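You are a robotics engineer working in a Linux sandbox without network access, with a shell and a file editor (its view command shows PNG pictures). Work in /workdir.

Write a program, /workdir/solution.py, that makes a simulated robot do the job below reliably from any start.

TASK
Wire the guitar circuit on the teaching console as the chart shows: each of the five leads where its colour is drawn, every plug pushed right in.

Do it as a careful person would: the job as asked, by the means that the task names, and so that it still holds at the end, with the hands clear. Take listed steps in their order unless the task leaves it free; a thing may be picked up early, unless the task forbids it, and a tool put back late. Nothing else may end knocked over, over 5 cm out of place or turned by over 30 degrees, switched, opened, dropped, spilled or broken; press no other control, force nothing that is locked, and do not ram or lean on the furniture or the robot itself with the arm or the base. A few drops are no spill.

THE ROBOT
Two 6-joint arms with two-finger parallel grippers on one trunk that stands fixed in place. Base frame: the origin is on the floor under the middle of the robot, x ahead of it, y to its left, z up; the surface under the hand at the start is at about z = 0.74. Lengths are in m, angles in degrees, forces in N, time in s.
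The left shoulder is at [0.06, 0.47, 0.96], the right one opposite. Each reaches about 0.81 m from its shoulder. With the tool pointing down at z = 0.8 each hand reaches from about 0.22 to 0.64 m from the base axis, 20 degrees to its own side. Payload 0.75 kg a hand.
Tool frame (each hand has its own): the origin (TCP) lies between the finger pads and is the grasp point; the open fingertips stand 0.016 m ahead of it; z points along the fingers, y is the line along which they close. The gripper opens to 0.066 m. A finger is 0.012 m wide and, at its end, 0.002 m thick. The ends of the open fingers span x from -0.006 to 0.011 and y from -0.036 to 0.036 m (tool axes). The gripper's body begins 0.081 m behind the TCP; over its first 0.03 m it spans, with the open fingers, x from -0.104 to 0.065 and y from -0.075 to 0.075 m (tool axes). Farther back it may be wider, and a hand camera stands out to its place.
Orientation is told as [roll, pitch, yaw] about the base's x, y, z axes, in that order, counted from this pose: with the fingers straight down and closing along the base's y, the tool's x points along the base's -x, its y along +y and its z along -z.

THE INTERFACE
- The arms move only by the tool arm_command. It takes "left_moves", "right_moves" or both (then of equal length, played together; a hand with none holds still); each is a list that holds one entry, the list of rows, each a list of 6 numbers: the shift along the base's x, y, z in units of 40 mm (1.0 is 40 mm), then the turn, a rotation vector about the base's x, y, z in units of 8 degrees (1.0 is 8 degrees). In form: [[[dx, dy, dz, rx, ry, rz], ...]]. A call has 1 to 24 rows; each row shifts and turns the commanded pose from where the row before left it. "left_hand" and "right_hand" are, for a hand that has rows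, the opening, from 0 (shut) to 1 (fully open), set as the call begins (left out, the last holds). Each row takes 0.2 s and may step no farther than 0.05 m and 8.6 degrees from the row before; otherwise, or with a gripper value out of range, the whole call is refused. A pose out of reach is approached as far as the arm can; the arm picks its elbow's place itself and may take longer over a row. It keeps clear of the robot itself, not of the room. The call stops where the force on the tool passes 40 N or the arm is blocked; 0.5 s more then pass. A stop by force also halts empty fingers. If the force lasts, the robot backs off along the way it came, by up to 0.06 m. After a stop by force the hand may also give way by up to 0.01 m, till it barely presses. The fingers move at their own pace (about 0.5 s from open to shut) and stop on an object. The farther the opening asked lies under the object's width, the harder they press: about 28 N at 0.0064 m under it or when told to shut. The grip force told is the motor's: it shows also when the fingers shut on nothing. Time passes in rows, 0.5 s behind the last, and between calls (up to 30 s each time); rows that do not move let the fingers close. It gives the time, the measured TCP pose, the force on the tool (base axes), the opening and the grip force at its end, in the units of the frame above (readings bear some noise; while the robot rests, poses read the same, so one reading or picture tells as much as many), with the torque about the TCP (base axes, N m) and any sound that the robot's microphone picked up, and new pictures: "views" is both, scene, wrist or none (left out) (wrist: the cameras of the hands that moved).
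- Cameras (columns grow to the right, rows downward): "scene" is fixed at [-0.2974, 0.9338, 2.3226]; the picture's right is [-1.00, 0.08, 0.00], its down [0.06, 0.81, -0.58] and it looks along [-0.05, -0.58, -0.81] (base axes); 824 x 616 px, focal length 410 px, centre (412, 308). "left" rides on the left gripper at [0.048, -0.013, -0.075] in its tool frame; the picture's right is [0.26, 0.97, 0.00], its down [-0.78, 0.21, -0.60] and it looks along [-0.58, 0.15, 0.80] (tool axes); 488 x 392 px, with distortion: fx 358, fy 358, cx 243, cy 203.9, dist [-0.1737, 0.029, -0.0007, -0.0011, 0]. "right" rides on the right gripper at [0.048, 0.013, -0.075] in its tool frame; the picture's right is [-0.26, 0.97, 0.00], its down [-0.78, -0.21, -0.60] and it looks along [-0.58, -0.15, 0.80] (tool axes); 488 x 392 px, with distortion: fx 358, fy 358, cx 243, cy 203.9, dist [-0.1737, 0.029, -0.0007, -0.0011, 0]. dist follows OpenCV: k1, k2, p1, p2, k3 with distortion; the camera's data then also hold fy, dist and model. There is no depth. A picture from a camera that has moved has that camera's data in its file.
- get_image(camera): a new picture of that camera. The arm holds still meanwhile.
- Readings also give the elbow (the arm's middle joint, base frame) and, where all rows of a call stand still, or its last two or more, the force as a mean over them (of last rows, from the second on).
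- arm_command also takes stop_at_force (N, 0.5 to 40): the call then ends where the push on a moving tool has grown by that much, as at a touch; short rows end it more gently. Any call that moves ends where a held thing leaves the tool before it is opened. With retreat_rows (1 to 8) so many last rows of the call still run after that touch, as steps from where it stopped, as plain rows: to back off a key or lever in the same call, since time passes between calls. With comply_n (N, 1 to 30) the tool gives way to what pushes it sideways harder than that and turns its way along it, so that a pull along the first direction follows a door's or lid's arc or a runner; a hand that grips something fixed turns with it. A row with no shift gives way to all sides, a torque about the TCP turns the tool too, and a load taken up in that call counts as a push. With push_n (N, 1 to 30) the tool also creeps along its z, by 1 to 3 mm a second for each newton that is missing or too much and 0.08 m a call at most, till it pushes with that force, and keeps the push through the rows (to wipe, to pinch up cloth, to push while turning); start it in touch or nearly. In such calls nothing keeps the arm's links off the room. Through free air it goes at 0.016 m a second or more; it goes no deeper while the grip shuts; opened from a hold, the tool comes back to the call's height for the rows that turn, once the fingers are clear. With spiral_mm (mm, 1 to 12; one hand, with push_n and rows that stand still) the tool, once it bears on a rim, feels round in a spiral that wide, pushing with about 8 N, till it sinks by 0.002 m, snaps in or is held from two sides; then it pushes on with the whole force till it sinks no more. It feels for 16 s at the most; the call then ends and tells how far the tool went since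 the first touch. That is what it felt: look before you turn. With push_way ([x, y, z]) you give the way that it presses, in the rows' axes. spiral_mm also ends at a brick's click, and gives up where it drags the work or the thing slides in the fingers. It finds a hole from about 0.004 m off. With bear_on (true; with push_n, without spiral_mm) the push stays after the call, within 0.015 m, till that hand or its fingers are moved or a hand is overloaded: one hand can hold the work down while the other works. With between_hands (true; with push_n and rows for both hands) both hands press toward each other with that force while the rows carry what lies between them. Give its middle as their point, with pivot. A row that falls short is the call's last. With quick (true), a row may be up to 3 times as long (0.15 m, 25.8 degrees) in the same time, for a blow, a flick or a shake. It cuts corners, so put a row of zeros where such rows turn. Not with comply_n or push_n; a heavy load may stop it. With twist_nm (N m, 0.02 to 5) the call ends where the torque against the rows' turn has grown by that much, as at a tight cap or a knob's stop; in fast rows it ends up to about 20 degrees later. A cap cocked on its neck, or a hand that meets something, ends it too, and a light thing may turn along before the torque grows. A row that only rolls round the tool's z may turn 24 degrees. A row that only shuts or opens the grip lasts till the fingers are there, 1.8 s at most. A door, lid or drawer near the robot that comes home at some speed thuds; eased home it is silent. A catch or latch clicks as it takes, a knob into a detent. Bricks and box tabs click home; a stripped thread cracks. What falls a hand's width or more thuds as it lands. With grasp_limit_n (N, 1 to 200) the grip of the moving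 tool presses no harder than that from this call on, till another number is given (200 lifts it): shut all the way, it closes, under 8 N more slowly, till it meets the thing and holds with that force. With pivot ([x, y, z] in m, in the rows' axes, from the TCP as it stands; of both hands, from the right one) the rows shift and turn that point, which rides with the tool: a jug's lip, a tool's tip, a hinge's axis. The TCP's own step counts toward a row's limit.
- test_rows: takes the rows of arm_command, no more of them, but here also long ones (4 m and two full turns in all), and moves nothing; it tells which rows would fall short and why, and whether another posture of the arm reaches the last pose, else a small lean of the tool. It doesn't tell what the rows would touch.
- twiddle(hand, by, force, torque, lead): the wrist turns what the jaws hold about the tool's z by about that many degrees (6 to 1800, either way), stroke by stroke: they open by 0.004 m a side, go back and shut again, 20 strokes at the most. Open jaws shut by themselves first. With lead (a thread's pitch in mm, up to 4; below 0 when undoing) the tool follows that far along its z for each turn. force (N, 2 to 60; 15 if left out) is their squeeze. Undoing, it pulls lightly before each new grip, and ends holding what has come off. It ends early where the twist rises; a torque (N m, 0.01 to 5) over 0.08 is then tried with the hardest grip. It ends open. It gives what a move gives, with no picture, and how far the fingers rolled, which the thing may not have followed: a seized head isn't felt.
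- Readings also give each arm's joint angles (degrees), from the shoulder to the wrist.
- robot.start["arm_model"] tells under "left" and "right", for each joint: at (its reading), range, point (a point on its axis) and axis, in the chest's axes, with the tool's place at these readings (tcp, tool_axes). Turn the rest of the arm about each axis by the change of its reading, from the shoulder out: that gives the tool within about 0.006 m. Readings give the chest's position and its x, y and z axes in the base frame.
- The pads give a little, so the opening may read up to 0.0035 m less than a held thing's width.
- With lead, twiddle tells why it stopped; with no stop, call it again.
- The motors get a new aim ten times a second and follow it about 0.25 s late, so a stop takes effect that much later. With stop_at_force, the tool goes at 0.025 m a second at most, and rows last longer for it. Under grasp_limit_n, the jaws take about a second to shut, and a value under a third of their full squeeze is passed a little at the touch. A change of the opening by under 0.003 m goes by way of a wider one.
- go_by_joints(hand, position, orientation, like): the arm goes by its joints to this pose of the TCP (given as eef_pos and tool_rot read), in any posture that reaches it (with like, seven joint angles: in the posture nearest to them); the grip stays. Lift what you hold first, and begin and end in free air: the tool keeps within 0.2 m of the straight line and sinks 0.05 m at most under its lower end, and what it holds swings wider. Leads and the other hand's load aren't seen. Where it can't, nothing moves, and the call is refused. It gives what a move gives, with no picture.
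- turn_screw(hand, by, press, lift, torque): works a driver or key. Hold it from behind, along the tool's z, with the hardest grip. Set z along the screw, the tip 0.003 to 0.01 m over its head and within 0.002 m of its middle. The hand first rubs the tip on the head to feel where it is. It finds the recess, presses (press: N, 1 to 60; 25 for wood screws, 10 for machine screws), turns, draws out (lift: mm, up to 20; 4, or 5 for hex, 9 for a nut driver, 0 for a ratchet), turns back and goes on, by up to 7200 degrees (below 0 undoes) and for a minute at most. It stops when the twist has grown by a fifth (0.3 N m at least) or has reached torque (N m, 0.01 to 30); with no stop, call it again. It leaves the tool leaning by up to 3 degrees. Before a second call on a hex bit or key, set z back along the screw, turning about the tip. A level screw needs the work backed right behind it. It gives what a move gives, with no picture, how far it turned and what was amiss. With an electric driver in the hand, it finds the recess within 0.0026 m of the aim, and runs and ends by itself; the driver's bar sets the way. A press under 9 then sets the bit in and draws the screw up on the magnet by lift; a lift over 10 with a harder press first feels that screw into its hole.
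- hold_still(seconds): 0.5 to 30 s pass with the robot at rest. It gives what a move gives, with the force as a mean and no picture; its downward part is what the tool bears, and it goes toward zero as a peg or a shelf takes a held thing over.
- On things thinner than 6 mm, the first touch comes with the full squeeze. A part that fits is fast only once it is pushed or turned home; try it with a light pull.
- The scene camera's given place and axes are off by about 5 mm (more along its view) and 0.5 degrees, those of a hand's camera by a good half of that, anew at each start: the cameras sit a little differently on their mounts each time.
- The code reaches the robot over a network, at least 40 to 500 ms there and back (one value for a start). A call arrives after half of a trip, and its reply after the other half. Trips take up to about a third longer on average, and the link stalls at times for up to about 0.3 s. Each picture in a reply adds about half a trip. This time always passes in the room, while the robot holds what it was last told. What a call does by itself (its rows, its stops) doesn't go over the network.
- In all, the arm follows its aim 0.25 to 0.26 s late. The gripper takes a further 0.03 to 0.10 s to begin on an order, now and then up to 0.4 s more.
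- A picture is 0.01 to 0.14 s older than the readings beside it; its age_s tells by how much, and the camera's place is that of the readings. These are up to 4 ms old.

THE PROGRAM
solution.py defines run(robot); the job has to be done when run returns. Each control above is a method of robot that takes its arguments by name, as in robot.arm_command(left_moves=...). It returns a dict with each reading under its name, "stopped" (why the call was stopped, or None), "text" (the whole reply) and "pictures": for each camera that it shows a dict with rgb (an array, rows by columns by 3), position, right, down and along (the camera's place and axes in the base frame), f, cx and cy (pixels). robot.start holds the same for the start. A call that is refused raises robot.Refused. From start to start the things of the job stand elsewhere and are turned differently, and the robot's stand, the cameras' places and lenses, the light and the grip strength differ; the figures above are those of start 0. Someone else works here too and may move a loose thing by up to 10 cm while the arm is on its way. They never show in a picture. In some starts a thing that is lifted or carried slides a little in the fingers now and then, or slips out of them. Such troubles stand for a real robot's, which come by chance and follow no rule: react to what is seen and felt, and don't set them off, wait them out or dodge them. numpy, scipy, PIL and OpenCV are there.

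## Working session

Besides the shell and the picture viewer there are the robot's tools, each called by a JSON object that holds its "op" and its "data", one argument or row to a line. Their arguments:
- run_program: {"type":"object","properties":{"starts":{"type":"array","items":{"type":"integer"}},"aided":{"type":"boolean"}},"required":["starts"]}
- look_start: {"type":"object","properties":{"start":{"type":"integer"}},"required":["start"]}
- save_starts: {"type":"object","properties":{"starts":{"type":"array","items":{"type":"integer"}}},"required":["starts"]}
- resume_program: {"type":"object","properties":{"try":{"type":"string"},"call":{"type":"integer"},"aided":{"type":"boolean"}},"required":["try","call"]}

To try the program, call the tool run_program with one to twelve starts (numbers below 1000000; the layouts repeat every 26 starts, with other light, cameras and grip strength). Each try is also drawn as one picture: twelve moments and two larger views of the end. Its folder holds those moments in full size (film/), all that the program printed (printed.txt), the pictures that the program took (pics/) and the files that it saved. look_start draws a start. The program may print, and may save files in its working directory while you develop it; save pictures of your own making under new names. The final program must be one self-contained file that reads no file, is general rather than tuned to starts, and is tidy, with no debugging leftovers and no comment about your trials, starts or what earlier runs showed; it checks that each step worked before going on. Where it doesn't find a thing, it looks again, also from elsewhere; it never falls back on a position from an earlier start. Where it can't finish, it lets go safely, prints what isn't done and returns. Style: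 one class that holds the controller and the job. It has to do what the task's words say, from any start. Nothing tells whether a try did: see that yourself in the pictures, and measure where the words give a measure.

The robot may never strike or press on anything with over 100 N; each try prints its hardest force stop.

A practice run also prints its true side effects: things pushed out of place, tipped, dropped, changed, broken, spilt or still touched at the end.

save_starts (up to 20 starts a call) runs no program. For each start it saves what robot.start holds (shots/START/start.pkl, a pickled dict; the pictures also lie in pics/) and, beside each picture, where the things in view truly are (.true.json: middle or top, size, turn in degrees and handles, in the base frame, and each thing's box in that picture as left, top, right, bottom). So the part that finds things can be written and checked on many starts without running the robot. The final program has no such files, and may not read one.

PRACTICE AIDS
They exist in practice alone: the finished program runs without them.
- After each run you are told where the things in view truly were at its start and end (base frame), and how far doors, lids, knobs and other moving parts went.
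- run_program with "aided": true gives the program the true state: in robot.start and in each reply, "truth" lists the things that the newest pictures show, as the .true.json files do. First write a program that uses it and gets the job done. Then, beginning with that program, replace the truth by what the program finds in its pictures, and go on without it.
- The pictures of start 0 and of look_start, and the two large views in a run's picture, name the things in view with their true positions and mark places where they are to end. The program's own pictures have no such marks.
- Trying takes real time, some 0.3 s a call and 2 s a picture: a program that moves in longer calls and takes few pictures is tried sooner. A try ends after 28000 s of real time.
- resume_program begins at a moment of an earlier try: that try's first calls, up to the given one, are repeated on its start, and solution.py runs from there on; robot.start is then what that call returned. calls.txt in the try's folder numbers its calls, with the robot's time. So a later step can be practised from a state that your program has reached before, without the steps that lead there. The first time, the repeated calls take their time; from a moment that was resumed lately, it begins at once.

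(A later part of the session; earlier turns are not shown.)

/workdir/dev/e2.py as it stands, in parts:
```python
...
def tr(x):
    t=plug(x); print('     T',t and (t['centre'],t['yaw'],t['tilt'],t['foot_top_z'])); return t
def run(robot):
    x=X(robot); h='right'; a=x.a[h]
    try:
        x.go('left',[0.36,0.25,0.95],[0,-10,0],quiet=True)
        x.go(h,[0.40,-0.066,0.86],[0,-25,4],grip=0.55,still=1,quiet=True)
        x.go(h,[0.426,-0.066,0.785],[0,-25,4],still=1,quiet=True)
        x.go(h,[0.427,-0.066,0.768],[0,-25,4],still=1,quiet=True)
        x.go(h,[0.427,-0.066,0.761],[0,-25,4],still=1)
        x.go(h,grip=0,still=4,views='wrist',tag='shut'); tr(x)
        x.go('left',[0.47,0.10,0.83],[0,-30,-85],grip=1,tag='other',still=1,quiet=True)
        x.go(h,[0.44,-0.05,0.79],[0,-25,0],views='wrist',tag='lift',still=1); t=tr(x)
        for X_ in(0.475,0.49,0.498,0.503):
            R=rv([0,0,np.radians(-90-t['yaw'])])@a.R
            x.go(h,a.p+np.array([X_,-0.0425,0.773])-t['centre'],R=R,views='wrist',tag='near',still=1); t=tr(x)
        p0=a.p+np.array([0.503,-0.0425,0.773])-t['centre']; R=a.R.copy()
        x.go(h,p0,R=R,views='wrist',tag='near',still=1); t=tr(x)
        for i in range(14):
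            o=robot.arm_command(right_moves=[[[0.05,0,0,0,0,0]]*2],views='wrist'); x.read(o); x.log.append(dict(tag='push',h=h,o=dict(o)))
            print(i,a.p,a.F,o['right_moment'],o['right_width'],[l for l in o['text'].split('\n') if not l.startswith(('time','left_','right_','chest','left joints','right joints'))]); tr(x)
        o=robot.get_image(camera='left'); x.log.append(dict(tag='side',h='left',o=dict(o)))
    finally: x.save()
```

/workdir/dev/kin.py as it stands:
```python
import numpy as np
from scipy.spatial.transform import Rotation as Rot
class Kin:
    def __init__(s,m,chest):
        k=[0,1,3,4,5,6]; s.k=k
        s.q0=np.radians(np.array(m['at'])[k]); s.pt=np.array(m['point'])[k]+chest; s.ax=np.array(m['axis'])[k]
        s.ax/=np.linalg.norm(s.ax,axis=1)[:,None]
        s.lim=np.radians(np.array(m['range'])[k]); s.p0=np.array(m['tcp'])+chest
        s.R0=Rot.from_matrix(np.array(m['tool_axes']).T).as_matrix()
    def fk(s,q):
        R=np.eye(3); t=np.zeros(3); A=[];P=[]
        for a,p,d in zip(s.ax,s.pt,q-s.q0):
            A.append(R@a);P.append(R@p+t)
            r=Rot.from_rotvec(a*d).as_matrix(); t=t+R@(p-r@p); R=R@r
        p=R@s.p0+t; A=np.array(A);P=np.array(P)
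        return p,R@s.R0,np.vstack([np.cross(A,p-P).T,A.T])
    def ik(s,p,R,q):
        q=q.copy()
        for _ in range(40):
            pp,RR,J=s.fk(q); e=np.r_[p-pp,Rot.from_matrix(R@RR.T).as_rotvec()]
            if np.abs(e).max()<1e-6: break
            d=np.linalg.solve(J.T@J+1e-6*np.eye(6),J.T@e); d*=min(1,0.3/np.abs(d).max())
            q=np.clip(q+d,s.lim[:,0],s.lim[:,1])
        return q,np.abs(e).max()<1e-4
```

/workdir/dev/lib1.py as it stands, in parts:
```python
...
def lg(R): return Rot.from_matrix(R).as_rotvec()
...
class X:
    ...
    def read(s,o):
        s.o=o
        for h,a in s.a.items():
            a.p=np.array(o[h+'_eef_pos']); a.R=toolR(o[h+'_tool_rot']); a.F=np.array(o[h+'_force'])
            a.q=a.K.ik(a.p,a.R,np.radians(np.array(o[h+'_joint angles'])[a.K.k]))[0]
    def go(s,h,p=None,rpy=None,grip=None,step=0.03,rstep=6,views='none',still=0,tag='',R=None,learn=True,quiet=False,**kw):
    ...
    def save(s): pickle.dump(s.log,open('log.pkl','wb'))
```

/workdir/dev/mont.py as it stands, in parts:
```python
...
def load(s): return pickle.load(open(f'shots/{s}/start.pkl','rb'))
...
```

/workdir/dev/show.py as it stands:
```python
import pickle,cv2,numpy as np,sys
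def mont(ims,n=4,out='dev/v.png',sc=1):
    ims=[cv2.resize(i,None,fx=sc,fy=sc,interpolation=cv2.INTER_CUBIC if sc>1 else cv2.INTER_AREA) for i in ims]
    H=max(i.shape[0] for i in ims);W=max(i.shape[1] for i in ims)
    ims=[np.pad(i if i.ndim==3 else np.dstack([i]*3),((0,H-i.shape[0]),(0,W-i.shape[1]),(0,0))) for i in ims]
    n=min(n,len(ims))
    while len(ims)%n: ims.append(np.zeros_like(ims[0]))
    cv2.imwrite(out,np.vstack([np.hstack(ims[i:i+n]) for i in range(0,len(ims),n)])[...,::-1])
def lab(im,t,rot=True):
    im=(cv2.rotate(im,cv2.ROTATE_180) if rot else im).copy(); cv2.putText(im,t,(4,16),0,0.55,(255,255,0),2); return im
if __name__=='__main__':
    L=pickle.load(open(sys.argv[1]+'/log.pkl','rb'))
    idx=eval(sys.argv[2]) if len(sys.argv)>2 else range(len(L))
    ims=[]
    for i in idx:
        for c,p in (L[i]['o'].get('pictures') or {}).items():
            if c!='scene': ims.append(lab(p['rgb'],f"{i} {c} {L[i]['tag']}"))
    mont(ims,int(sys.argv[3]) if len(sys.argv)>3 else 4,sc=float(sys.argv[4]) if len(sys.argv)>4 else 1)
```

{"op": "run_program", "data": {
  "starts": [0],
  "aided": true
}}

```text
start 0: the program ran to its end; ended at 35 s after 28 calls; force stops 1, the hardest at 40 N; side effects: wc white lead b is still touched; picture: runs/010_start0/film.png
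truly, at the start (base frame, m): red lead middle [0.275, 0.134, 0.743]; red plug middle [0.401, 0.179, 0.746], turned -82.0 degrees; red plug middle [0.409, 0.125, 0.746], turned -82.0 degrees; yellow lead middle [0.319, 0.356, 0.743]; yellow plug middle [0.449, 0.326, 0.746], turned -115.0 degrees; yellow plug middle [0.427, 0.277, 0.746], turned -115.0 degrees; blue lead middle [0.344, 0.058, 0.743]; blue plug middle [0.476, 0.08, 0.746], turned -92.0 degrees; blue plug middle [0.474, 0.026, 0.746], turned -92.0 degrees; green lead middle [0.31, -0.146, 0.743]; green plug middle [0.442, -0.164, 0.746], turned -109.0 degrees; green plug middle [0.424, -0.215, 0.746], turned -109.0 degrees; white lead middle [0.31, -0.043, 0.743]; white plug middle [0.439, -0.008, 0.746], turned -86.0 degrees; white plug middle [0.442, -0.062, 0.746], turned -86.0 degrees
truly, at the end (base frame, m): red lead middle [0.275, 0.134, 0.743]; yellow lead middle [0.319, 0.356, 0.743]; yellow plug middle [0.449, 0.326, 0.746], turned -115.0 degrees; yellow plug middle [0.427, 0.277, 0.746], turned -115.0 degrees; blue lead middle [0.344, 0.058, 0.743]; blue plug middle [0.476, 0.08, 0.746], turned -92.0 degrees; blue plug middle [0.474, 0.026, 0.746], turned -92.0 degrees; green lead middle [0.31, -0.146, 0.743]; green plug middle [0.442, -0.164, 0.746], turned -109.0 degrees; green plug middle [0.424, -0.215, 0.746], turned -109.0 degrees; white lead middle [0.357, -0.044, 0.747]; white plug middle [0.44, -0.007, 0.746], turned -94.0 degrees; white plug middle [0.507, -0.014, 0.776], turned -90.0 degrees; wiring chart middle [0.82, 0.063, 0.873], turned -79.0 degrees
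, -90.0, 89, [0.765, 0.779])
12 near r p [ 0.489  -0.0361  0.7877] err [0.2 1.1 0.1] r [ 0.1  0.2 -0.1] F [ 1.1  0.3 -2.2] w 0.0119 
     T ([0.503, -0.042, 0.773], -90.0, 89, [0.766, 0.78])
0 [ 0.4917 -0.036   0.7905] [-3.9 -5.9 -2.1] [0.11, -0.09, 0.03] 0.0119 []
     T ([0.506, -0.041, 0.776], -90.0, 89, [0.769, 0.783])
1 [ 0.4921 -0.0327  0.7952] [-12.8 -10.1  -1.2] [0.07, 0.04, 0.04] 0.0119 []
     T ([0.506, -0.038, 0.781], -90.0, 89, [0.774, 0.788])
2 [ 0.4923 -0.0301  0.7989] [-18.7 -14.   -1. ] [0.05, 0.05, -0.05] 0.0119 []
     T ([0.506, -0.035, 0.785], -91.0, 89, [0.777, 0.792])
3 [ 0.4928 -0.0286  0.7991] [-23.4 -16.3   0.7] [0.0, 0.0, -0.17] 0.0119 []
     T ([0.506, -0.034, 0.785], -91.0, 88, [0.777, 0.793])
4 [ 0.493  -0.0269  0.7992] [-24.6 -13.7   2.8] [-0.13, 0.14, -0.34] 0.012 []
     T ([0.506, -0.032, 0.785], -92.0, 88, [0.777, 0.793])
5 [ 0.4932 -0.0253  0.7979] [-29.9 -18.4   4.4] [0.02, -0.04, -0.27] 0.0117 []
     T ([0.507, -0.031, 0.784], -93.0, 89, [0.777, 0.791])
6 [ 0.4942 -0.0226  0.7936] [-31.3 -19.1   1.9] [0.03, -0.01, -0.32] 0.0127 []
     T ([0.507, -0.028, 0.781], -93.0, 94, [0.771, 0.79])
7 [ 0.4945 -0.0216  0.793 ] [-33.2 -20.    2.7] [0.04, -0.05, -0.33] 0.0127 []
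     T ([0.507, -0.027, 0.78], -93.0, 94, [0.771, 0.79])
8 [ 0.4955 -0.0187  0.7895] [-1.1 -1.1  1.1] [-0.04, -0.02, -0.01] 0.012 ['stops so far: 1, the hardest at 40 N', 'stopped in row 2 (right hand): the force on the tool passed its limit at 40 N (the readings are from after the stop); the commanded pose is now the measured one']
     T ([0.506, -0.024, 0.777], -91.0, 99, [0.765, 0.789])
9 [ 0.4956 -0.018   0.7913] [-11.3 -11.7  -0.2] [0.09, -0.06, 0.03] 0.0119 ['stops so far: 1, the hardest at 40 N']
     T ([0.506, -0.023, 0.779], -91.0, 99, [0.767, 0.792])
10 [ 0.4958 -0.0159  0.7924] [-17.9 -15.1   1.8] [0.08, -0.16, -0.06] 0.0119 ['stops so far: 1, the hardest at 40 N']
     T ([0.507, -0.021, 0.78], -91.0, 99, [0.768, 0.792])
11 [ 0.4961 -0.0131  0.7915] [-20.5 -15.4   2.2] [0.09, -0.18, -0.06] 0.0119 ['stops so far: 1, the hardest at 40 N']
     T ([0.507, -0.018, 0.779], -91.0, 99, [0.767, 0.791])
12 [ 0.4961 -0.012   0.7907] [-21.4 -15.9   2.7] [0.08, -0.14, -0.13] 0.0119 ['stops so far: 1, the hardest at 40 N']
     T ([0.507, -0.017, 0.778], -90.0, 99, [0.766, 0.79])
13 [ 0.4967 -0.0096  0.7882] [-25.5 -17.1   3.5] [0.06, -0.14, -0.15] 0.0119 ['stops so far: 1, the hardest at 40 N']
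     T ([0.507, -0.014, 0.776], -90.0, 100, [0.764, 0.789])
```

```bash
cd /workdir; python3 - <<'E'
s=open('dev/e1.py').read()
s=s.replace("        o=robot.get_image","""        R=a.R.copy()
        for X_ in(0.505,0.508,0.511,0.515,0.52,0.525,0.53,0.535,0.54,0.542,0.542):
            x.go(h,a.p+np.array([X_,-0.0425,0.773])-t['centre'],R=R,views='wrist',tag='push',still=1,learn=X_<.507); t=tr(x)
        o=robot.get_image""")
open('dev/e2.py','w').write(s)
E
cat dev/lib1.py dev/kin.py dev/e2.py > solution.py
```

```text
(no output)
```

{"op": "run_program", "data": {
  "starts": [0],
  "aided": true
}}

```text
start 0: the program ran to its end; ended at 30 s after 24 calls; force stops 2, the hardest at 40 N; side effects: wc white lead b is still touched; picture: runs/011_start0/film.png
truly, at the start (base frame, m): red lead middle [0.275, 0.134, 0.743]; red plug middle [0.401, 0.179, 0.746], turned -82.0 degrees; red plug middle [0.409, 0.125, 0.746], turned -82.0 degrees; yellow lead middle [0.319, 0.356, 0.743]; yellow plug middle [0.449, 0.326, 0.746], turned -115.0 degrees; yellow plug middle [0.427, 0.277, 0.746], turned -115.0 degrees; blue lead middle [0.344, 0.058, 0.743]; blue plug middle [0.476, 0.08, 0.746], turned -92.0 degrees; blue plug middle [0.474, 0.026, 0.746], turned -92.0 degrees; green lead middle [0.31, -0.146, 0.743]; green plug middle [0.442, -0.164, 0.746], turned -109.0 degrees; green plug middle [0.424, -0.215, 0.746], turned -109.0 degrees; white lead middle [0.31, -0.043, 0.743]; white plug middle [0.439, -0.008, 0.746], turned -86.0 degrees; white plug middle [0.442, -0.062, 0.746], turned -86.0 degrees
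truly, at the end (base frame, m): red lead middle [0.275, 0.134, 0.743]; yellow lead middle [0.319, 0.356, 0.743]; yellow plug middle [0.449, 0.326, 0.746], turned -115.0 degrees; yellow plug middle [0.427, 0.277, 0.746], turned -115.0 degrees; blue lead middle [0.344, 0.058, 0.743]; blue plug middle [0.476, 0.08, 0.746], turned -92.0 degrees; blue plug middle [0.474, 0.026, 0.746], turned -92.0 degrees; green lead middle [0.31, -0.146, 0.743]; green plug middle [0.442, -0.164, 0.746], turned -109.0 degrees; green plug middle [0.424, -0.215, 0.746], turned -109.0 degrees; white lead middle [0.366, -0.054, 0.749]; white plug middle [0.44, -0.007, 0.746], turned -96.0 degrees; white plug middle [0.526, -0.042, 0.771], turned -92.0 degrees; wiring chart middle [0.82, 0.063, 0.873], turned -79.0 degrees
  1.2] w 0.0119 
     T ([0.505, -0.041, 0.772], -90.0, 89, [0.765, 0.78])
13 push r p [ 0.4938 -0.038   0.7876] err [ 0.  -0.8 -0.3] r [-0.1  0.1 -0. ] F [-7.9 -9.9  1.1] w 0.0119 
     T ([0.508, -0.043, 0.773], -90.0, 89, [0.766, 0.78])
14 push r p [ 0.4961 -0.0376  0.787 ] err [-0.7 -0.1 -0.6] r [-0.   0.1  0.2] F [-8.2 -9.2  0.2] w 0.0119 
     T ([0.51, -0.043, 0.773], -90.0, 89, [0.765, 0.78])
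15 push r p [ 0.501  -0.0376  0.7869] err [-0.1 -0.5 -0.1] r [0.1 0.1 0.1] F [-8.9 -9.5  0.5] w 0.0119 
     T ([0.515, -0.043, 0.772], -90.0, 89, [0.765, 0.779])
16 push r p [ 0.5035 -0.0371  0.787 ] err [-2.5  0.  -0.9] r [-0.   0.3 -0.2] F [-12.2 -11.8   3.1] w 0.0119 
     T ([0.517, -0.042, 0.773], -90.0, 89, [0.765, 0.78])
17 push r p [ 0.5092 -0.0372  0.7871] err [-2.3  0.4  0.1] r [-0.   0.2 -0. ] F [-11.8 -11.9   2.2] w 0.0119 
     T ([0.523, -0.043, 0.772], -90.0, 89, [0.765, 0.78])
18 push r p [ 0.5104 -0.037   0.7869] err [-5.8 -0.3 -1.2] r [-0.1  0.6 -0.3] F [-16.8 -15.1   4.3] w 0.0119 
     T ([0.524, -0.042, 0.773], -90.0, 89, [0.765, 0.78])
19 push r p [ 0.5121 -0.0365  0.7857] err [-9.3  1.  -1.2] r [-0.1  0.9 -0.3] F [-20.6 -15.9   5.6] w 0.012 
     T ([0.525, -0.042, 0.772], -91.0, 90, [0.765, 0.779])
20 push r p [ 0.5131 -0.0362  0.7847] err [-14.    0.8  -2. ] r [-0.4  1.3 -0.4] F [-29.7 -21.4  10.1] w 0.012 
     T ([0.526, -0.042, 0.771], -91.0, 92, [0.764, 0.779])
   RESET stopped in row 2 (right hand): the force on the tool passed its limit at 40 N (the readings are from after the stop); the commanded pose is now the measured one []
21 push r p [ 0.5133 -0.0361  0.7846] err [-15.8   0.6  -2.1] r [-0.7  1.6 -0.5] F [-0.1  1.   7.3] w 0.012 ['stops so far: 1, the hardest at 40 N', 'stopped in row 2 (right hand): the force on the tool passed its limit at 40 N (the readings are from after the stop); the commanded pose is now the measured one']
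     T ([0.526, -0.042, 0.771], -91.0, 92, [0.763, 0.779])
   RESET stopped in row 2 (right hand): the force on the tool passed its limit at 40 N (the readings are from after the stop); the commanded pose is now the measured one []
22 push r p [ 0.5136 -0.036   0.7849] err [-15.7   0.6  -1.7] r [-0.7  1.8 -0.7] F [-1.1 -0.1  6.9] w 0.012 ['stops so far: 2, the hardest at 40 N', 'stopped in row 2 (right hand): the force on the tool passed its limit at 40 N (the readings are from after the stop); the commanded pose is now the measured one']
     T ([0.526, -0.042, 0.771], -92.0, 92, [0.764, 0.779])
```

```bash
cd /workdir; python3 dev/show.py runs/011_start0 "[15,17,18,22,23]" 3 1.3; cat runs/011_start0/printed.txt | head -22
```

```text
4  r p [ 0.4273 -0.066   0.7605] err [ 0.3  0.  -0.5] r [ 0.3 -0.1  0. ] F [-5.7 -8.2  3.3] w 0.0359 
5 shut r p [ 0.4272 -0.065   0.7604] err [-0.1  1.  -0.1] r [0.1 0.  0. ] F [-2.2 -4.   2.1] w 0.0119 
     T ([0.442, -0.071, 0.747], -87.0, 90, [0.74, 0.753])
7 lift r p [ 0.4376 -0.0515  0.7856] err [-2.4 -1.5 -4.4] r [-0.1  0.1  0.3] F [-5.3 -8.6  1.6] w 0.0119 
     T ([0.452, -0.058, 0.771], -91.0, 90, [0.764, 0.778])
8 near r p [ 0.4608 -0.0374  0.7853] err [ 0.2 -1.4 -2.3] r [0.2 0.2 0.1] F [-6.8 -9.3  1. ] w 0.0119 
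     T ([0.475, -0.043, 0.771], -89.0, 89, [0.764, 0.778])
9 near r p [ 0.4751 -0.0365  0.7859] err [-0.7  0.4 -1.4] r [-0.4  0.2 -0.1] F [ -6.3 -10.2  -0.1] w 0.0119 
     T ([0.489, -0.042, 0.771], -90.0, 89, [0.764, 0.779])
10 near r p [ 0.483  -0.0366  0.787 ] err [-1.1  0.4 -0.9] r [0. 0. 0.] F [-8.1 -8.6  1.5] w 0.0119 
     T ([0.497, -0.042, 0.772], -90.0, 89, [0.765, 0.78])
11 near r p [ 0.4883 -0.0351  0.7879] err [-0.7  2.  -0.1] r [0.  0.  0.1] F [-8.6 -8.7  1. ] w 0.0119 
     T ([0.502, -0.041, 0.773], -90.0, 89, [0.766, 0.781])
12 push r p [ 0.4908 -0.0357  0.7869] err [-0.5  0.9 -1. ] r [0. 0. 0.] F [ -7.9 -10.2   1.2] w 0.0119 
     T ([0.505, -0.041, 0.772], -90.0, 89, [0.765, 0.78])
13 push r p [ 0.4938 -0.038   0.7876] err [ 0.  -0.8 -0.3] r [-0.1  0.1 -0. ] F [-7.9 -9.9  1.1] w 0.0119 
     T ([0.508, -0.043, 0.773], -90.0, 89, [0.766, 0.78])
14 push r p [ 0.4961 -0.0376  0.787 ] err [-0.7 -0.1 -0.6] r [-0.   0.1  0.2] F [-8.2 -9.2  0.2] w 0.0119 
     T ([0.51, -0.043, 0.773], -90.0, 89, [0.765, 0.78])
15 push r p [ 0.501  -0.0376  0.7869] err [-0.1 -0.5 -0.1] r [0.1 0.1 0.1] F [-8.9 -9.5  0.5] w 0.0119 
     T ([0.515, -0.043, 0.772], -90.0, 89, [0.765, 0.779])
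16 push r p [ 0.5035 -0.0371  0.787 ] err [-2.5  0.  -0.9] r [-0.   0.3 -0.2] F [-12.2 -11.8   3.1] w 0.0119 
```

View /workdir/dev/v.png

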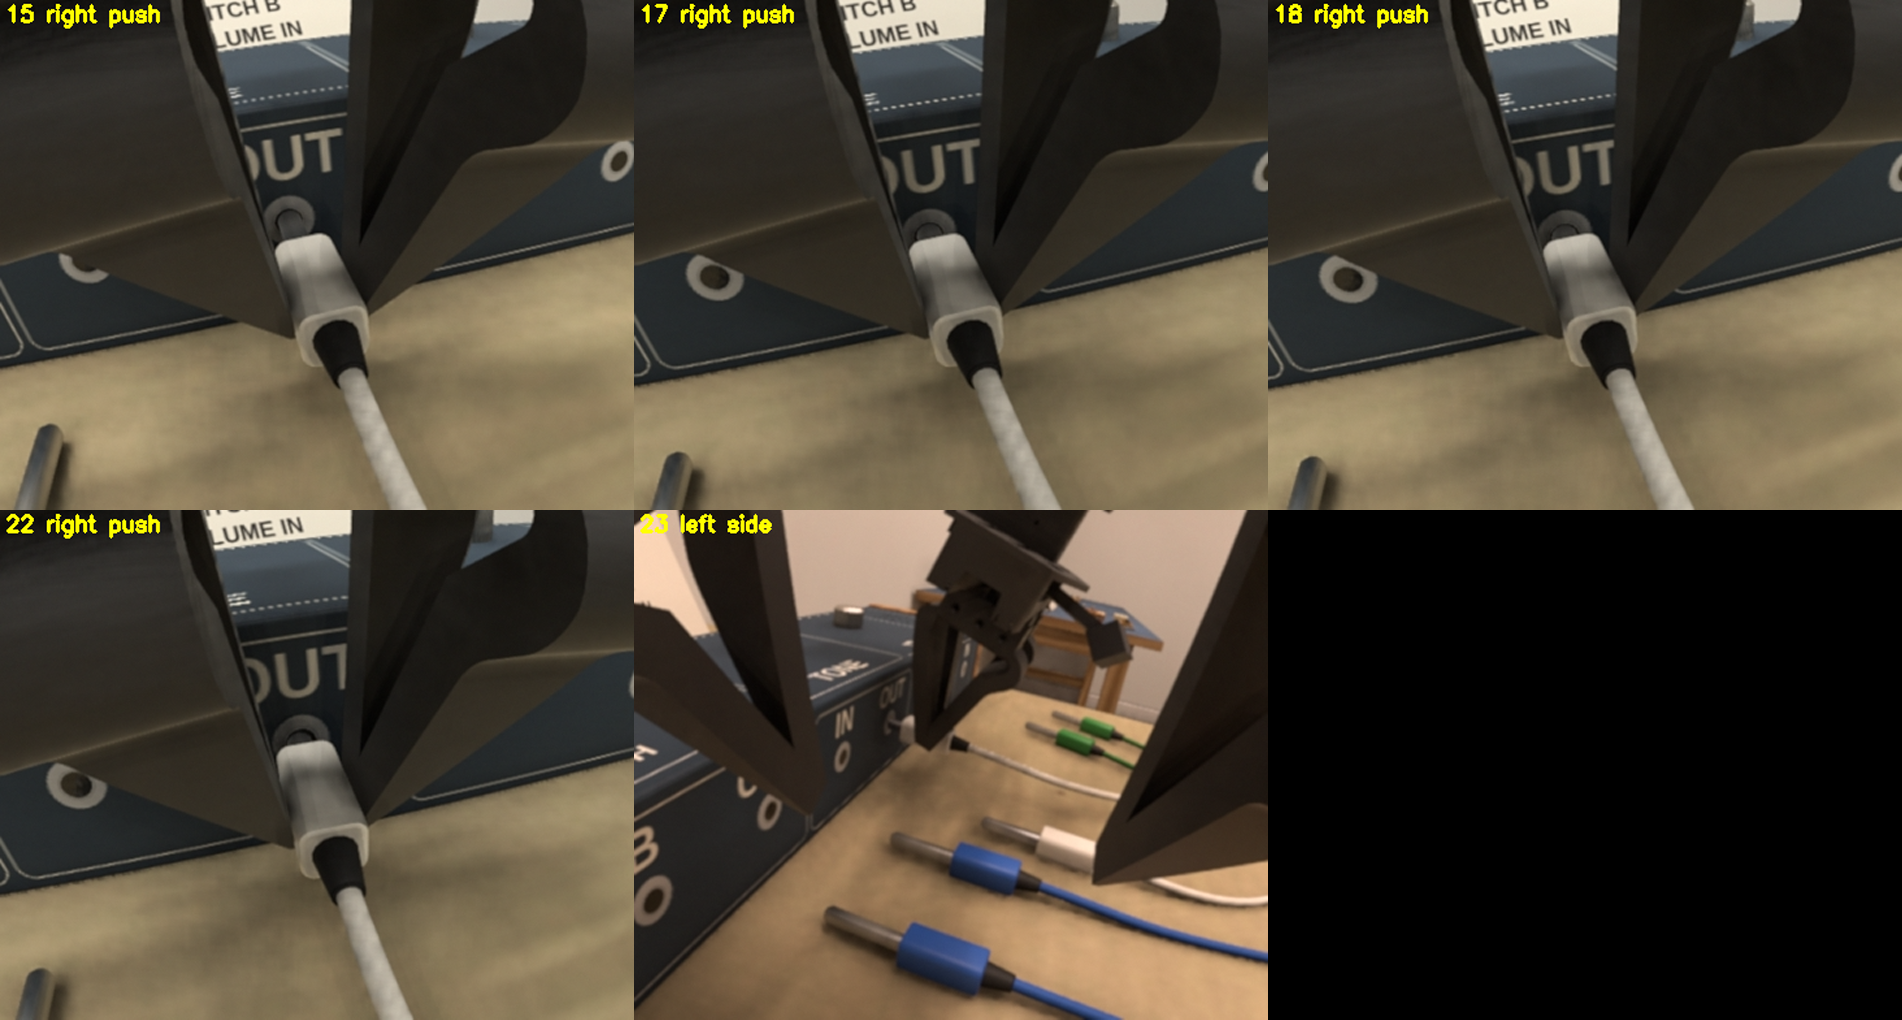

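```bash
cd /workdir; cat > dev/e3.py <<'E'
def plug(x,name='white plug',near=None):
    ts=[t for t in x.o.get('truth',[]) if t['name']==name]
    if not ts: return None
    return min(ts,key=lambda t:np.linalg.norm(np.array(t['centre'])-x.a['right'].p))
def tr(x):
    t=plug(x); print('     T',t and (t['centre'],t['yaw'],t['tilt'],t['foot_top_z'])); return t
def run(robot):
    x=X(robot); h='right'; a=x.a[h]
    def raw(**k):
        o=robot.arm_command(views='wrist',**k); x.read(o); x.log.append(dict(tag='push',h=h,o=dict(o)))
        print(o['time'],a.p,o['right_tool_rot'],a.F,o['right_moment'],o['right_width'],[l for l in o['text'].split('\n') if not l.startswith(('time','left_','right_','chest','left joints','right joints'))]); tr(x)
    try:
        raw(right_moves=[[[0]*6]*4],push_n=12,push_way=[1,0,0],spiral_mm=4)
        raw(right_moves=[[[0]*6]*4],push_n=20,push_way=[1,0,0],comply_n=2)
        raw(right_moves=[[[0]*6]*4],push_n=28,push_way=[1,0,0],comply_n=2)
        o=robot.get_image(camera='left'); x.log.append(dict(tag='side',h='left',o=dict(o)))
    finally: x.save()
E
cat dev/lib1.py dev/kin.py dev/e3.py > solution.py
cat > dev/k1.py <<'E'
import pickle,numpy as np,sys
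sys.path.insert(0,'dev'); from kin import Kin; from lib1 import toolR
np.set_printoptions(suppress=True,precision=2,linewidth=200)
for run in('011_start0','007_start11','008_start11'):
  L=pickle.load(open(f'runs/{run}/log.pkl','rb')); st=pickle.load(open('shots/%s/start.pkl'%run.split('start')[1],'rb'))
  for h in('left','right'):
    K=Kin(st['arm_model'][h],np.array(st['chest position'])); T=[];G=[]
    for l in L:
        if l['h']!=h or 'qc' not in l or l['o']['stopped']: continue
        J=K.fk(l['q'])[2]; T.append(J.T@np.r_[l['o'][h+'_force'],l['o'][h+'_moment']]); G.append(np.degrees(l['qc']-l['q']))
    if len(T)<6: continue
    T=np.array(T);G=np.array(G); print(run,h,len(T))
    for j in range(6):
        c=np.polyfit(G[:,j],T[:,j],1); print('  ',j,'K Nm/rad',round(-c[0]*57.3,1),'off',c[1].round(2),'res',np.std(T[:,j]-np.polyval(c,G[:,j])).round(3),'rng',G[:,j].min().round(2),G[:,j].max().round(2))
E
python3 dev/k1.py
```

```text
011_start0 right 19
   0 K Nm/rad 127.4 off -0.31 res 0.568 rng -1.02 0.46
   1 K Nm/rad 56.4 off 2.5 res 0.793 rng 1.29 2.76
   2 K Nm/rad 84.2 off -1.76 res 0.583 rng -5.83 -0.53
   3 K Nm/rad 37.5 off 0.35 res 0.277 rng -0.72 0.42
   4 K Nm/rad -65.3 off 0.48 res 1.217 rng -0.05 2.42
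   5 K Nm/rad 6.0 off 0.01 res 0.05 rng -1.49 1.15
007_start11 left 12
   0 K Nm/rad 25.6 off -0.11 res 0.413 rng -0.07 0.44
   1 K Nm/rad 8.7 off 0.16 res 0.618 rng -1.17 2.29
   2 K Nm/rad 68.5 off -1.28 res 1.172 rng -3.13 0.96
   3 K Nm/rad -6.0 off 0.06 res 0.098 rng -1.71 0.74
   4 K Nm/rad -44.0 off -0.35 res 0.884 rng -1.7 1.99
   5 K Nm/rad -0.5 off 0.0 res 0.031 rng -0.52 1.49
007_start11 right 15
   0 K Nm/rad 31.4 off -0.04 res 0.442 rng -0.34 0.73
   1 K Nm/rad 0.4 off 0.27 res 0.664 rng -1.57 1.87
   2 K Nm/rad 98.1 off -1.46 res 1.457 rng -2.67 1.21
   3 K Nm/rad -1.3 off 0.1 res 0.123 rng -1.59 2.22
   4 K Nm/rad -62.5 off -0.27 res 1.066 rng -1.22 1.39
   5 K Nm/rad 0.2 off 0.01 res 0.029 rng -1.97 1.51
008_start11 left 7
   0 K Nm/rad 44.1 off 0.91 res 0.201 rng 0.12 0.37
   1 K Nm/rad -133.0 off 0.82 res 0.174 rng -0.36 -0.0
   2 K Nm/rad 281.3 off 4.42 res 0.494 rng 0.94 1.24
   3 K Nm/rad -96.3 off 1.19 res 0.17 rng -0.96 -0.68
   4 K Nm/rad 2.6 off -0.56 res 0.164 rng 0.41 0.55
   5 K Nm/rad 5.2 off 0.2 res 0.023 rng 2.25 2.37
008_start11 right 7
   0 K Nm/rad 12.1 off 0.54 res 0.161 rng -0.02 0.08
   1 K Nm/rad -55.1 off 0.64 res 0.121 rng -0.46 -0.24
   2 K Nm/rad 137.1 off -0.04 res 0.141 rng 0.24 0.6
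   3 K Nm/rad -51.5 off -0.06 res 0.079 rng -0.45 -0.11
   4 K Nm/rad 62.8 off -0.37 res 0.137 rng 0.27 0.41
   5 K Nm/rad 20.2 off 0.29 res 0.011 rng 0.7 0.79
```

{"op": "resume_program", "data": {
  "try": "011_start0",
  "call": 13,
  "aided": true
}}

```text
start 0: the program ran to its end; ended at 29 s after 4 calls; force stops 2, the hardest at 40 N; side effects: wc white lead b is still touched; picture: runs/012_start0/film.png
truly, at the start (base frame, m): red lead middle [0.275, 0.134, 0.743]; red plug middle [0.401, 0.179, 0.746], turned -82.0 degrees; red plug middle [0.409, 0.125, 0.746], turned -82.0 degrees; yellow lead middle [0.319, 0.356, 0.743]; yellow plug middle [0.449, 0.326, 0.746], turned -115.0 degrees; yellow plug middle [0.427, 0.277, 0.746], turned -115.0 degrees; blue lead middle [0.344, 0.058, 0.743]; blue plug middle [0.476, 0.08, 0.746], turned -92.0 degrees; blue plug middle [0.474, 0.026, 0.746], turned -92.0 degrees; green lead middle [0.31, -0.146, 0.743]; green plug middle [0.442, -0.164, 0.746], turned -109.0 degrees; green plug middle [0.424, -0.215, 0.746], turned -109.0 degrees; white lead middle [0.31, -0.043, 0.743]; white plug middle [0.439, -0.008, 0.746], turned -86.0 degrees; white plug middle [0.442, -0.062, 0.746], turned -86.0 degrees
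truly, at the end (base frame, m): red lead middle [0.275, 0.134, 0.743]; yellow lead middle [0.319, 0.356, 0.743]; yellow plug middle [0.449, 0.326, 0.746], turned -115.0 degrees; yellow plug middle [0.427, 0.277, 0.746], turned -115.0 degrees; blue lead middle [0.344, 0.058, 0.743]; blue plug middle [0.476, 0.08, 0.746], turned -92.0 degrees; blue plug middle [0.474, 0.026, 0.746], turned -92.0 degrees; green lead middle [0.31, -0.146, 0.743]; green plug middle [0.442, -0.164, 0.746], turned -109.0 degrees; green plug middle [0.424, -0.215, 0.746], turned -109.0 degrees; white lead middle [0.365, -0.054, 0.749]; white plug middle [0.44, -0.007, 0.746], turned -95.0 degrees; white plug middle [0.524, -0.041, 0.771], turned -92.0 degrees; wiring chart middle [0.82, 0.063, 0.873], turned -79.0 degrees
25.8 [ 0.5097 -0.0374  0.7834] [-0.6, -22.7, 0.6] [-3.2 -2.8  4. ] [0.12, -0.12, -0.05] 0.0119 ['the right tool went since the first touch: [0.0167, -0.0026, -0.0025]', 'stopped in row 4 (right hand): it sank and bears again, or is held from two sides; the commanded pose is now the measured one']
     T ([0.523, -0.043, 0.77], -90.0, 94, [0.762, 0.779])
27.2 [ 0.5117 -0.036   0.7839] [-1.3, -20.6, -0.4] [4.  5.4 7.6] [-0.09, 0.19, -0.13] 0.012 ['stops so far: 1, the hardest at 40 N', 'stopped in row 4 (right hand): the force on the tool passed its limit at 40 N (the readings are from after the stop); the commanded pose is now the measured one']
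     T ([0.524, -0.041, 0.771], -92.0, 93, [0.763, 0.779])
28.6 [ 0.5128 -0.0362  0.7839] [-1.8, -19.1, -1.0] [5.7 7.9 6.7] [-0.15, 0.21, -0.11] 0.0119 ['stops so far: 2, the hardest at 40 N', 'stopped in row 4 (right hand): the force on the tool passed its limit at 40 N (the readings are from after the stop); the commanded pose is now the measured one']
     T ([0.524, -0.041, 0.771], -92.0, 92, [0.763, 0.779])
```

```bash
cd /workdir; cat > dev/k2.py <<'E'
import pickle,numpy as np,sys
sys.path.insert(0,'dev'); from kin import Kin; from lib1 import toolR
np.set_printoptions(suppress=True,precision=2,linewidth=200)
run='011_start0';h='right'
L=pickle.load(open(f'runs/{run}/log.pkl','rb')); st=pickle.load(open('shots/0/start.pkl','rb'))
K=Kin(st['arm_model'][h],np.array(st['chest position']))
print(K.ax,K.pt,np.degrees(K.lim))
for l in L:
    if l['h']!=h or 'qc' not in l: continue
    J=K.fk(l['q'])[2]; print(np.degrees(l['qc']-l['q']),'tauF',-J[:3].T@l['o'][h+'_force'],'M',l['o'][h+'_moment'],'F',l['o'][h+'_force'])
print(np.degrees(l['q']) if 'q' in l else '',J)
print(L[5]['o']['text'])
E
python3 dev/k2.py
```

```text
[[ 0.    0.    1.  ]
 [-0.88  0.48  0.  ]
 [-0.88  0.48  0.  ]
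 [ 0.48  0.87  0.1 ]
 [-0.88  0.48  0.  ]
 [-0.01 -0.01 -1.  ]] [[ 0.06 -0.47  0.91]
 [ 0.06 -0.47  0.96]
 [ 0.14 -0.32  1.21]
 [ 0.24 -0.15  1.23]
 [ 0.28 -0.06  1.24]
 [ 0.28 -0.06  1.14]] [[-175.  175.]
 [-104.   70.]
 [   2.  178.]
 [-175.  175.]
 [-105.  126.]
 [-175.  175.]]
[-0.03  1.5  -0.53 -0.7  -0.05  1.15] tauF [-0.9   1.87  1.8   0.07  0.65  0.  ] M [-0.18, 0.14, -0.08] F [0.2, 2.9, 3.1]
[-0.09  1.91 -2.79 -0.09  0.62  0.41] tauF [ 0.3  -0.29 -2.18 -0.24 -1.32 -0.  ] M [-0.15, 0.07, -0.08] F [-4.7, -6.0, 2.0]
[ 0.18  1.94 -3.    0.16  1.23  0.29] tauF [ 0.72  0.05 -1.83 -0.1  -1.24 -0.  ] M [-0.06, 0.08, -0.04] F [-3.7, -6.0, 2.6]
[ 0.46  1.87 -2.85  0.19  1.42  0.19] tauF [ 0.71 -0.2  -2.74 -0.23 -1.73 -0.  ] M [0.14, -0.03, 0.09] F [-5.7, -8.2, 3.3]
[ 0.41  1.78 -2.7   0.11  1.44  0.23] tauF [ 0.58  0.24 -1.07 -0.02 -0.81 -0.  ] M [0.0, -0.02, 0.05] F [-2.2, -4.0, 2.1]
[ 0.35  1.84 -3.68  0.42  2.14 -0.39] tauF [ 1.03 -0.86 -2.95 -0.2  -1.89 -0.  ] M [0.15, -0.07, 0.05] F [-5.3, -8.6, 1.6]
[ 0.27  1.88 -3.8   0.08  2.42 -0.09] tauF [ 0.78 -1.43 -3.38 -0.29 -2.15 -0.  ] M [0.16, -0.08, 0.09] F [-6.8, -9.3, 1.0]
[ 0.07  1.48 -3.06  0.1   1.59 -0.07] tauF [ 1.5  -2.14 -3.71 -0.17 -2.33 -0.  ] M [0.14, -0.1, 0.06] F [-6.3, -10.2, -0.1]
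[ 0.    1.62 -3.45  0.21  1.95 -0.32] tauF [ 0.13 -1.13 -3.08 -0.38 -2.14 -0.  ] M [0.12, -0.11, 0.07] F [-8.1, -8.6, 1.5]
[-0.13  1.38 -2.9   0.13  1.66 -0.2 ] tauF [-0.01 -1.48 -3.29 -0.44 -2.22 -0.  ] M [0.09, -0.12, 0.03] F [-8.6, -8.7, 1.0]
[-0.15  1.29 -2.91  0.18  1.67 -0.32] tauF [ 0.96 -1.5  -3.43 -0.22 -2.42 -0.  ] M [0.12, -0.09, 0.07] F [-7.9, -10.2, 1.2]
[-0.06  1.38 -3.06  0.12  1.69 -0.22] tauF [ 0.88 -1.51 -3.39 -0.23 -2.38 -0.  ] M [0.13, -0.11, 0.06] F [-7.9, -9.9, 1.1]
[-0.12  1.45 -3.26  0.06  1.95 -0.1 ] tauF [ 0.47 -2.01 -3.56 -0.36 -2.32 -0.  ] M [0.1, -0.08, 0.1] F [-8.2, -9.2, 0.2]
[-0.03  1.52 -3.3  -0.    2.   -0.07] tauF [ 0.34 -1.94 -3.62 -0.39 -2.42 -0.  ] M [0.12, -0.12, 0.1] F [-8.9, -9.5, 0.5]
[-0.25  1.52 -3.39 -0.    1.72 -0.57] tauF [-0.05 -1.01 -3.82 -0.47 -3.02 -0.  ] M [0.12, -0.13, -0.06] F [-12.2, -11.8, 3.1]
[-0.27  1.61 -3.4   0.04  1.76 -0.4 ] tauF [ 0.24 -1.52 -3.99 -0.43 -3.05 -0.  ] M [0.05, -0.17, 0.0] F [-11.8, -11.9, 2.2]
[-0.44  1.94 -4.21 -0.07  1.74 -0.92] tauF [-0.47 -1.2  -4.84 -0.67 -3.99 -0.  ] M [0.09, -0.22, -0.12] F [-16.8, -15.1, 4.3]
[-0.72  2.2  -4.66 -0.37  1.66 -1.13] tauF [-1.74 -0.95 -5.21 -1.01 -4.45 -0.  ] M [0.01, -0.19, -0.18] F [-20.6, -15.9, 5.6]
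[-1.02  2.76 -5.83 -0.72  1.69 -1.49] tauF [-3.19  0.07 -6.42 -1.45 -6.13 -0.  ] M [0.0, -0.09, -0.26] F [-29.7, -21.4, 10.1]
[-0.12  1.36 -2.99 -0.16  1.76 -0.28] tauF [-0.5   4.68  2.63  0.32  0.44  0.  ] M [0.04, -0.05, -0.05] F [-0.1, 1.0, 7.3]
[-0.12  1.36 -2.99 -0.16  1.2  -0.28] tauF [-0.43  4.17  2.09  0.26  0.14  0.  ] M [0.09, -0.03, -0.04] F [-1.1, -0.1, 6.9]
 [[-0.43 -0.11 -0.18 -0.13 -0.1  -0.  ]
 [ 0.45 -0.13 -0.21  0.09 -0.17 -0.  ]
 [ 0.   -0.62 -0.33 -0.06 -0.04 -0.  ]
 [ 0.   -0.76 -0.76  0.62 -0.78  0.39]
 [ 0.    0.65  0.65  0.73  0.53 -0.02]
 [ 1.    0.   -0.   -0.29 -0.33 -0.92]]
time: 9.4
left_eef_pos: [0.3575, 0.2514, 0.9461]
left_tool_rot: [0.2, -9.3, -0.2]
left_force: [-0.7, 0.3, 1.0]
left_mean force: [-0.39, -0.14, 2.04]
left_moment: [0.06, 0.13, 0.03]
left_width: 0.0659
left_grasp_force: 0.1
left_joint angles: [39.5, 1.5, 0.0, 111.1, -6.9, 60.5, 42.3]
left_elbow: [0.1115, 0.4263, 1.2563]
right_eef_pos: [0.4272, -0.065, 0.7604]
right_tool_rot: [0.4, -25.1, 3.9]
right_force: [-2.2, -4.0, 2.1]
right_mean force: [-3.55, -5.61, 2.75]
right_moment: [0.0, -0.02, 0.05]
right_width: 0.0119
right_grasp_force: 28.4
right_joint angles: [54.6, 45.1, 0.0, 83.8, -31.2, 38.6, 73.0]
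right_elbow: [0.2072, -0.2618, 1.1306]
right joints allow a turn about the tool's z of: [100.0, -250.0]
chest position: [0.0001, -0.0, 0.9599]
chest axes: [[1.0, 0.0, 0.0], [0.0, 1.0, 0.0], [0.0, 0.0, 1.0]]
```

```bash
cd /workdir; python3 - <<'E'
s=open('dev/e3.py').read()
a=s.index("        raw(right_moves"); b=s.index("        o=robot.get_image")
s=s[:a]+"""        F0=np.array([-8.5,-9.5,0.7]); R=a.R.copy()
        for i in range(14):
            dF=a.F-F0; w=np.degrees(lg(R@a.R.T))
            raw(right_moves=[[[ (2 if dF[0]>-24 else 0)/40,0.35*dF[1]/40,0.6*dF[2]/40,*(w*0.8/8)],[0]*6]])
"""+s[b:]
open('dev/e4.py','w').write(s)
E
cat dev/lib1.py dev/kin.py dev/e4.py > solution.py
```

```text
(no output)
```

{"op": "resume_program", "data": {
  "try": "011_start0",
  "call": 18,
  "aided": true
}}

```text
start 0: the program ran to its end; ended at 39 s after 15 calls; force stops 0; side effects: wc white lead b is still touched; picture: runs/013_start0/film.png
truly, at the start (base frame, m): red lead middle [0.275, 0.134, 0.743]; red plug middle [0.401, 0.179, 0.746], turned -82.0 degrees; red plug middle [0.409, 0.125, 0.746], turned -82.0 degrees; yellow lead middle [0.319, 0.356, 0.743]; yellow plug middle [0.449, 0.326, 0.746], turned -115.0 degrees; yellow plug middle [0.427, 0.277, 0.746], turned -115.0 degrees; blue lead middle [0.344, 0.058, 0.743]; blue plug middle [0.476, 0.08, 0.746], turned -92.0 degrees; blue plug middle [0.474, 0.026, 0.746], turned -92.0 degrees; green lead middle [0.31, -0.146, 0.743]; green plug middle [0.442, -0.164, 0.746], turned -109.0 degrees; green plug middle [0.424, -0.215, 0.746], turned -109.0 degrees; white lead middle [0.31, -0.043, 0.743]; white plug middle [0.439, -0.008, 0.746], turned -86.0 degrees; white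 plug middle [0.442, -0.062, 0.746], turned -86.0 degrees
truly, at the end (base frame, m): red lead middle [0.275, 0.134, 0.743]; yellow lead middle [0.319, 0.356, 0.743]; yellow plug middle [0.449, 0.326, 0.746], turned -115.0 degrees; yellow plug middle [0.427, 0.277, 0.746], turned -115.0 degrees; blue lead middle [0.344, 0.058, 0.743]; blue plug middle [0.476, 0.08, 0.746], turned -92.0 degrees; blue plug middle [0.474, 0.026, 0.746], turned -92.0 degrees; green lead middle [0.31, -0.146, 0.743]; green plug middle [0.442, -0.164, 0.746], turned -109.0 degrees; green plug middle [0.424, -0.215, 0.746], turned -109.0 degrees; white lead middle [0.373, -0.057, 0.75]; white plug middle [0.441, -0.007, 0.746], turned -98.0 degrees; white plug middle [0.536, -0.043, 0.772], turned -90.0 degrees; wiring chart middle [0.82, 0.063, 0.873], turned -79.0 degrees
25.5 [ 0.5089 -0.0378  0.7865] [-0.2, -24.2, 0.4] [-10.6  -9.6   3.7] [0.09, -0.19, -0.03] 0.0119 []
     T ([0.523, -0.043, 0.772], -89.0, 89, [0.765, 0.779])
26.6 [ 0.509  -0.0378  0.7867] [-0.3, -23.9, 0.4] [-15.2 -13.1   2.9] [0.09, -0.14, -0.06] 0.0119 []
     T ([0.523, -0.043, 0.772], -89.0, 89, [0.765, 0.78])
27.6 [ 0.5091 -0.038   0.7867] [-0.3, -23.8, 0.7] [-14.4 -10.9   2.7] [0.09, -0.14, -0.03] 0.0119 []
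     T ([0.523, -0.043, 0.773], -89.0, 89, [0.765, 0.78])
28.7 [ 0.5094 -0.0379  0.7869] [-0.5, -23.8, 0.6] [-16.5 -12.2   0.9] [0.15, -0.01, -0.06] 0.0119 []
     T ([0.524, -0.043, 0.773], -89.0, 89, [0.765, 0.78])
29.7 [ 0.5102 -0.0375  0.7868] [-0.3, -24.0, 0.2] [-9.5 -2.   0.7] [-0.15, 0.32, -0.19] 0.0119 []
     T ([0.525, -0.043, 0.772], -90.0, 89, [0.765, 0.779])
30.7 [ 0.5115 -0.0373  0.7866] [-0.2, -24.1, 0.1] [-18.7 -13.9   3.2] [-0.06, 0.17, -0.18] 0.0119 []
     T ([0.525, -0.043, 0.772], -90.0, 89, [0.765, 0.779])
31.7 [ 0.5117 -0.0373  0.7865] [-0.2, -24.1, 0.1] [-17.9 -12.6   1.6] [-0.09, 0.13, -0.15] 0.0119 []
     T ([0.526, -0.043, 0.772], -90.0, 89, [0.765, 0.779])
32.7 [ 0.5133 -0.0374  0.7865] [-0.3, -24.2, 0.5] [-15.4 -10.8   0.4] [-0.16, 0.2, -0.16] 0.0119 []
     T ([0.527, -0.043, 0.772], -90.0, 89, [0.765, 0.779])
33.7 [ 0.514  -0.0378  0.7865] [-0.4, -24.3, 0.8] [-17.9 -11.3   0.8] [-0.21, 0.17, -0.14] 0.0119 []
     T ([0.528, -0.043, 0.772], -89.0, 89, [0.765, 0.779])
34.8 [ 0.5159 -0.0376  0.7866] [-0.1, -24.3, 0.6] [-18.7 -10.5   1. ] [-0.25, 0.22, -0.13] 0.0119 []
     T ([0.53, -0.043, 0.772], -89.0, 90, [0.765, 0.779])
35.8 [ 0.5185 -0.0377  0.7864] [0.1, -24.5, 0.2] [-19.7 -13.   -0.1] [0.14, 0.08, 0.0] 0.0119 []
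     T ([0.533, -0.043, 0.772], -90.0, 90, [0.765, 0.779])
36.8 [ 0.5202 -0.0377  0.7864] [0.1, -24.6, 0.2] [-18.8 -11.4   0.5] [0.0, 0.06, -0.02] 0.0119 ['heard: snap']
     T ([0.535, -0.043, 0.772], -90.0, 90, [0.765, 0.779])
37.8 [ 0.522  -0.0374  0.7863] [-0.3, -24.3, 0.1] [-22.4 -14.    1.5] [0.07, -0.1, 0.03] 0.0119 []
     T ([0.536, -0.043, 0.772], -90.0, 89, [0.765, 0.779])
38.8 [ 0.522  -0.0375  0.7863] [-0.2, -24.1, 0.1] [-22.1 -13.4   0.8] [0.07, -0.14, -0.04] 0.0119 []
     T ([0.536, -0.043, 0.772], -90.0, 89, [0.765, 0.779])
```

```bash
cd /workdir; python3 dev/show.py runs/007_start11 "[11,26,1,13]" 2 1.8; python3 - <<'E'
import pickle
L=pickle.load(open('runs/013_start0/log.pkl','rb')); o=L[11]['o']; print({k:v for k,v in o.items() if k not in('pictures','truth','text')}); print({k:v for k,v in o['pictures']['right'].items() if k!='rgb'})
L=pickle.load(open('runs/007_start11/log.pkl','rb'))
for i in(11,26,1,13): print(i,L[i]['h'],L[i]['o'][L[i]['h']+'_eef_pos'],L[i]['o'][L[i]['h']+'_tool_rot'],[t for t in L[i]['o']['truth'] if 'chart' in t['name']])
E
```

```text
{'stopped': None, 'time': 36.8, 'left_eef_pos': [0.4666, 0.1032, 0.8191], 'left_tool_rot': [-2.2, -29.2, -84.3], 'left_force': [-1.7, 1.2, 0.7], 'left_moment': [-0.01, -0.02, 0.01], 'left_width': 0.0659, 'left_grasp_force': 0.0, 'left_joint angles': [33.6, 38.8, 0.0, 84.1, 34.6, 45.0, -73.6], 'left_elbow': [0.2549, 0.3429, 1.1577], 'right_eef_pos': [0.5202, -0.0377, 0.7864], 'right_tool_rot': [0.1, -24.6, 0.2], 'right_force': [-18.8, -11.4, 0.5], 'right_moment': [0.0, 0.06, -0.02], 'right_width': 0.0119, 'right_grasp_force': 27.9, 'right_joint angles': [48.9, 59.3, 0.0, 48.9, -21.7, 56.9, 58.1], 'right_elbow': [0.2492, -0.2527, 1.0609], "right joints allow a turn about the tool's z of": [110.0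, -230.0], 'chest position': [-0.0001, -0.0, 0.9599], 'chest axes': [[1.0, 0.0, 0.0002], [0.0, 1.0, 0.0], [-0.0002, 0.0, 1.0]], 'heard': 'snap'}
{'position': array([ 0.445 , -0.0244,  0.8345]), 'right': array([0.2265, 0.9682, 0.1064]), 'down': array([ 0.4566, -0.202 ,  0.8665]), 'along': array([ 0.8603, -0.1477, -0.4878]), 'f': 358.0, 'cx': 243.0, 'cy': 203.9, 'fy': 358.0, 'dist': array([-0.1737,  0.029 , -0.0007, -0.0011,  0.    ]), 'model': 'radial', 'age_s': 0.094}
11 left [0.3803, 0.0988, 0.9468] [0.2, -30.7, -20.8] []
26 right [0.38, -0.1006, 0.9512] [-0.6, -31.0, 20.2] []
1 left [0.4243, 0.2454, 0.8005] [-0.5, -29.5, -10.1] []
13 right [0.4183, -0.3242, 0.7937] [0.6, -28.7, 10.2] []
```

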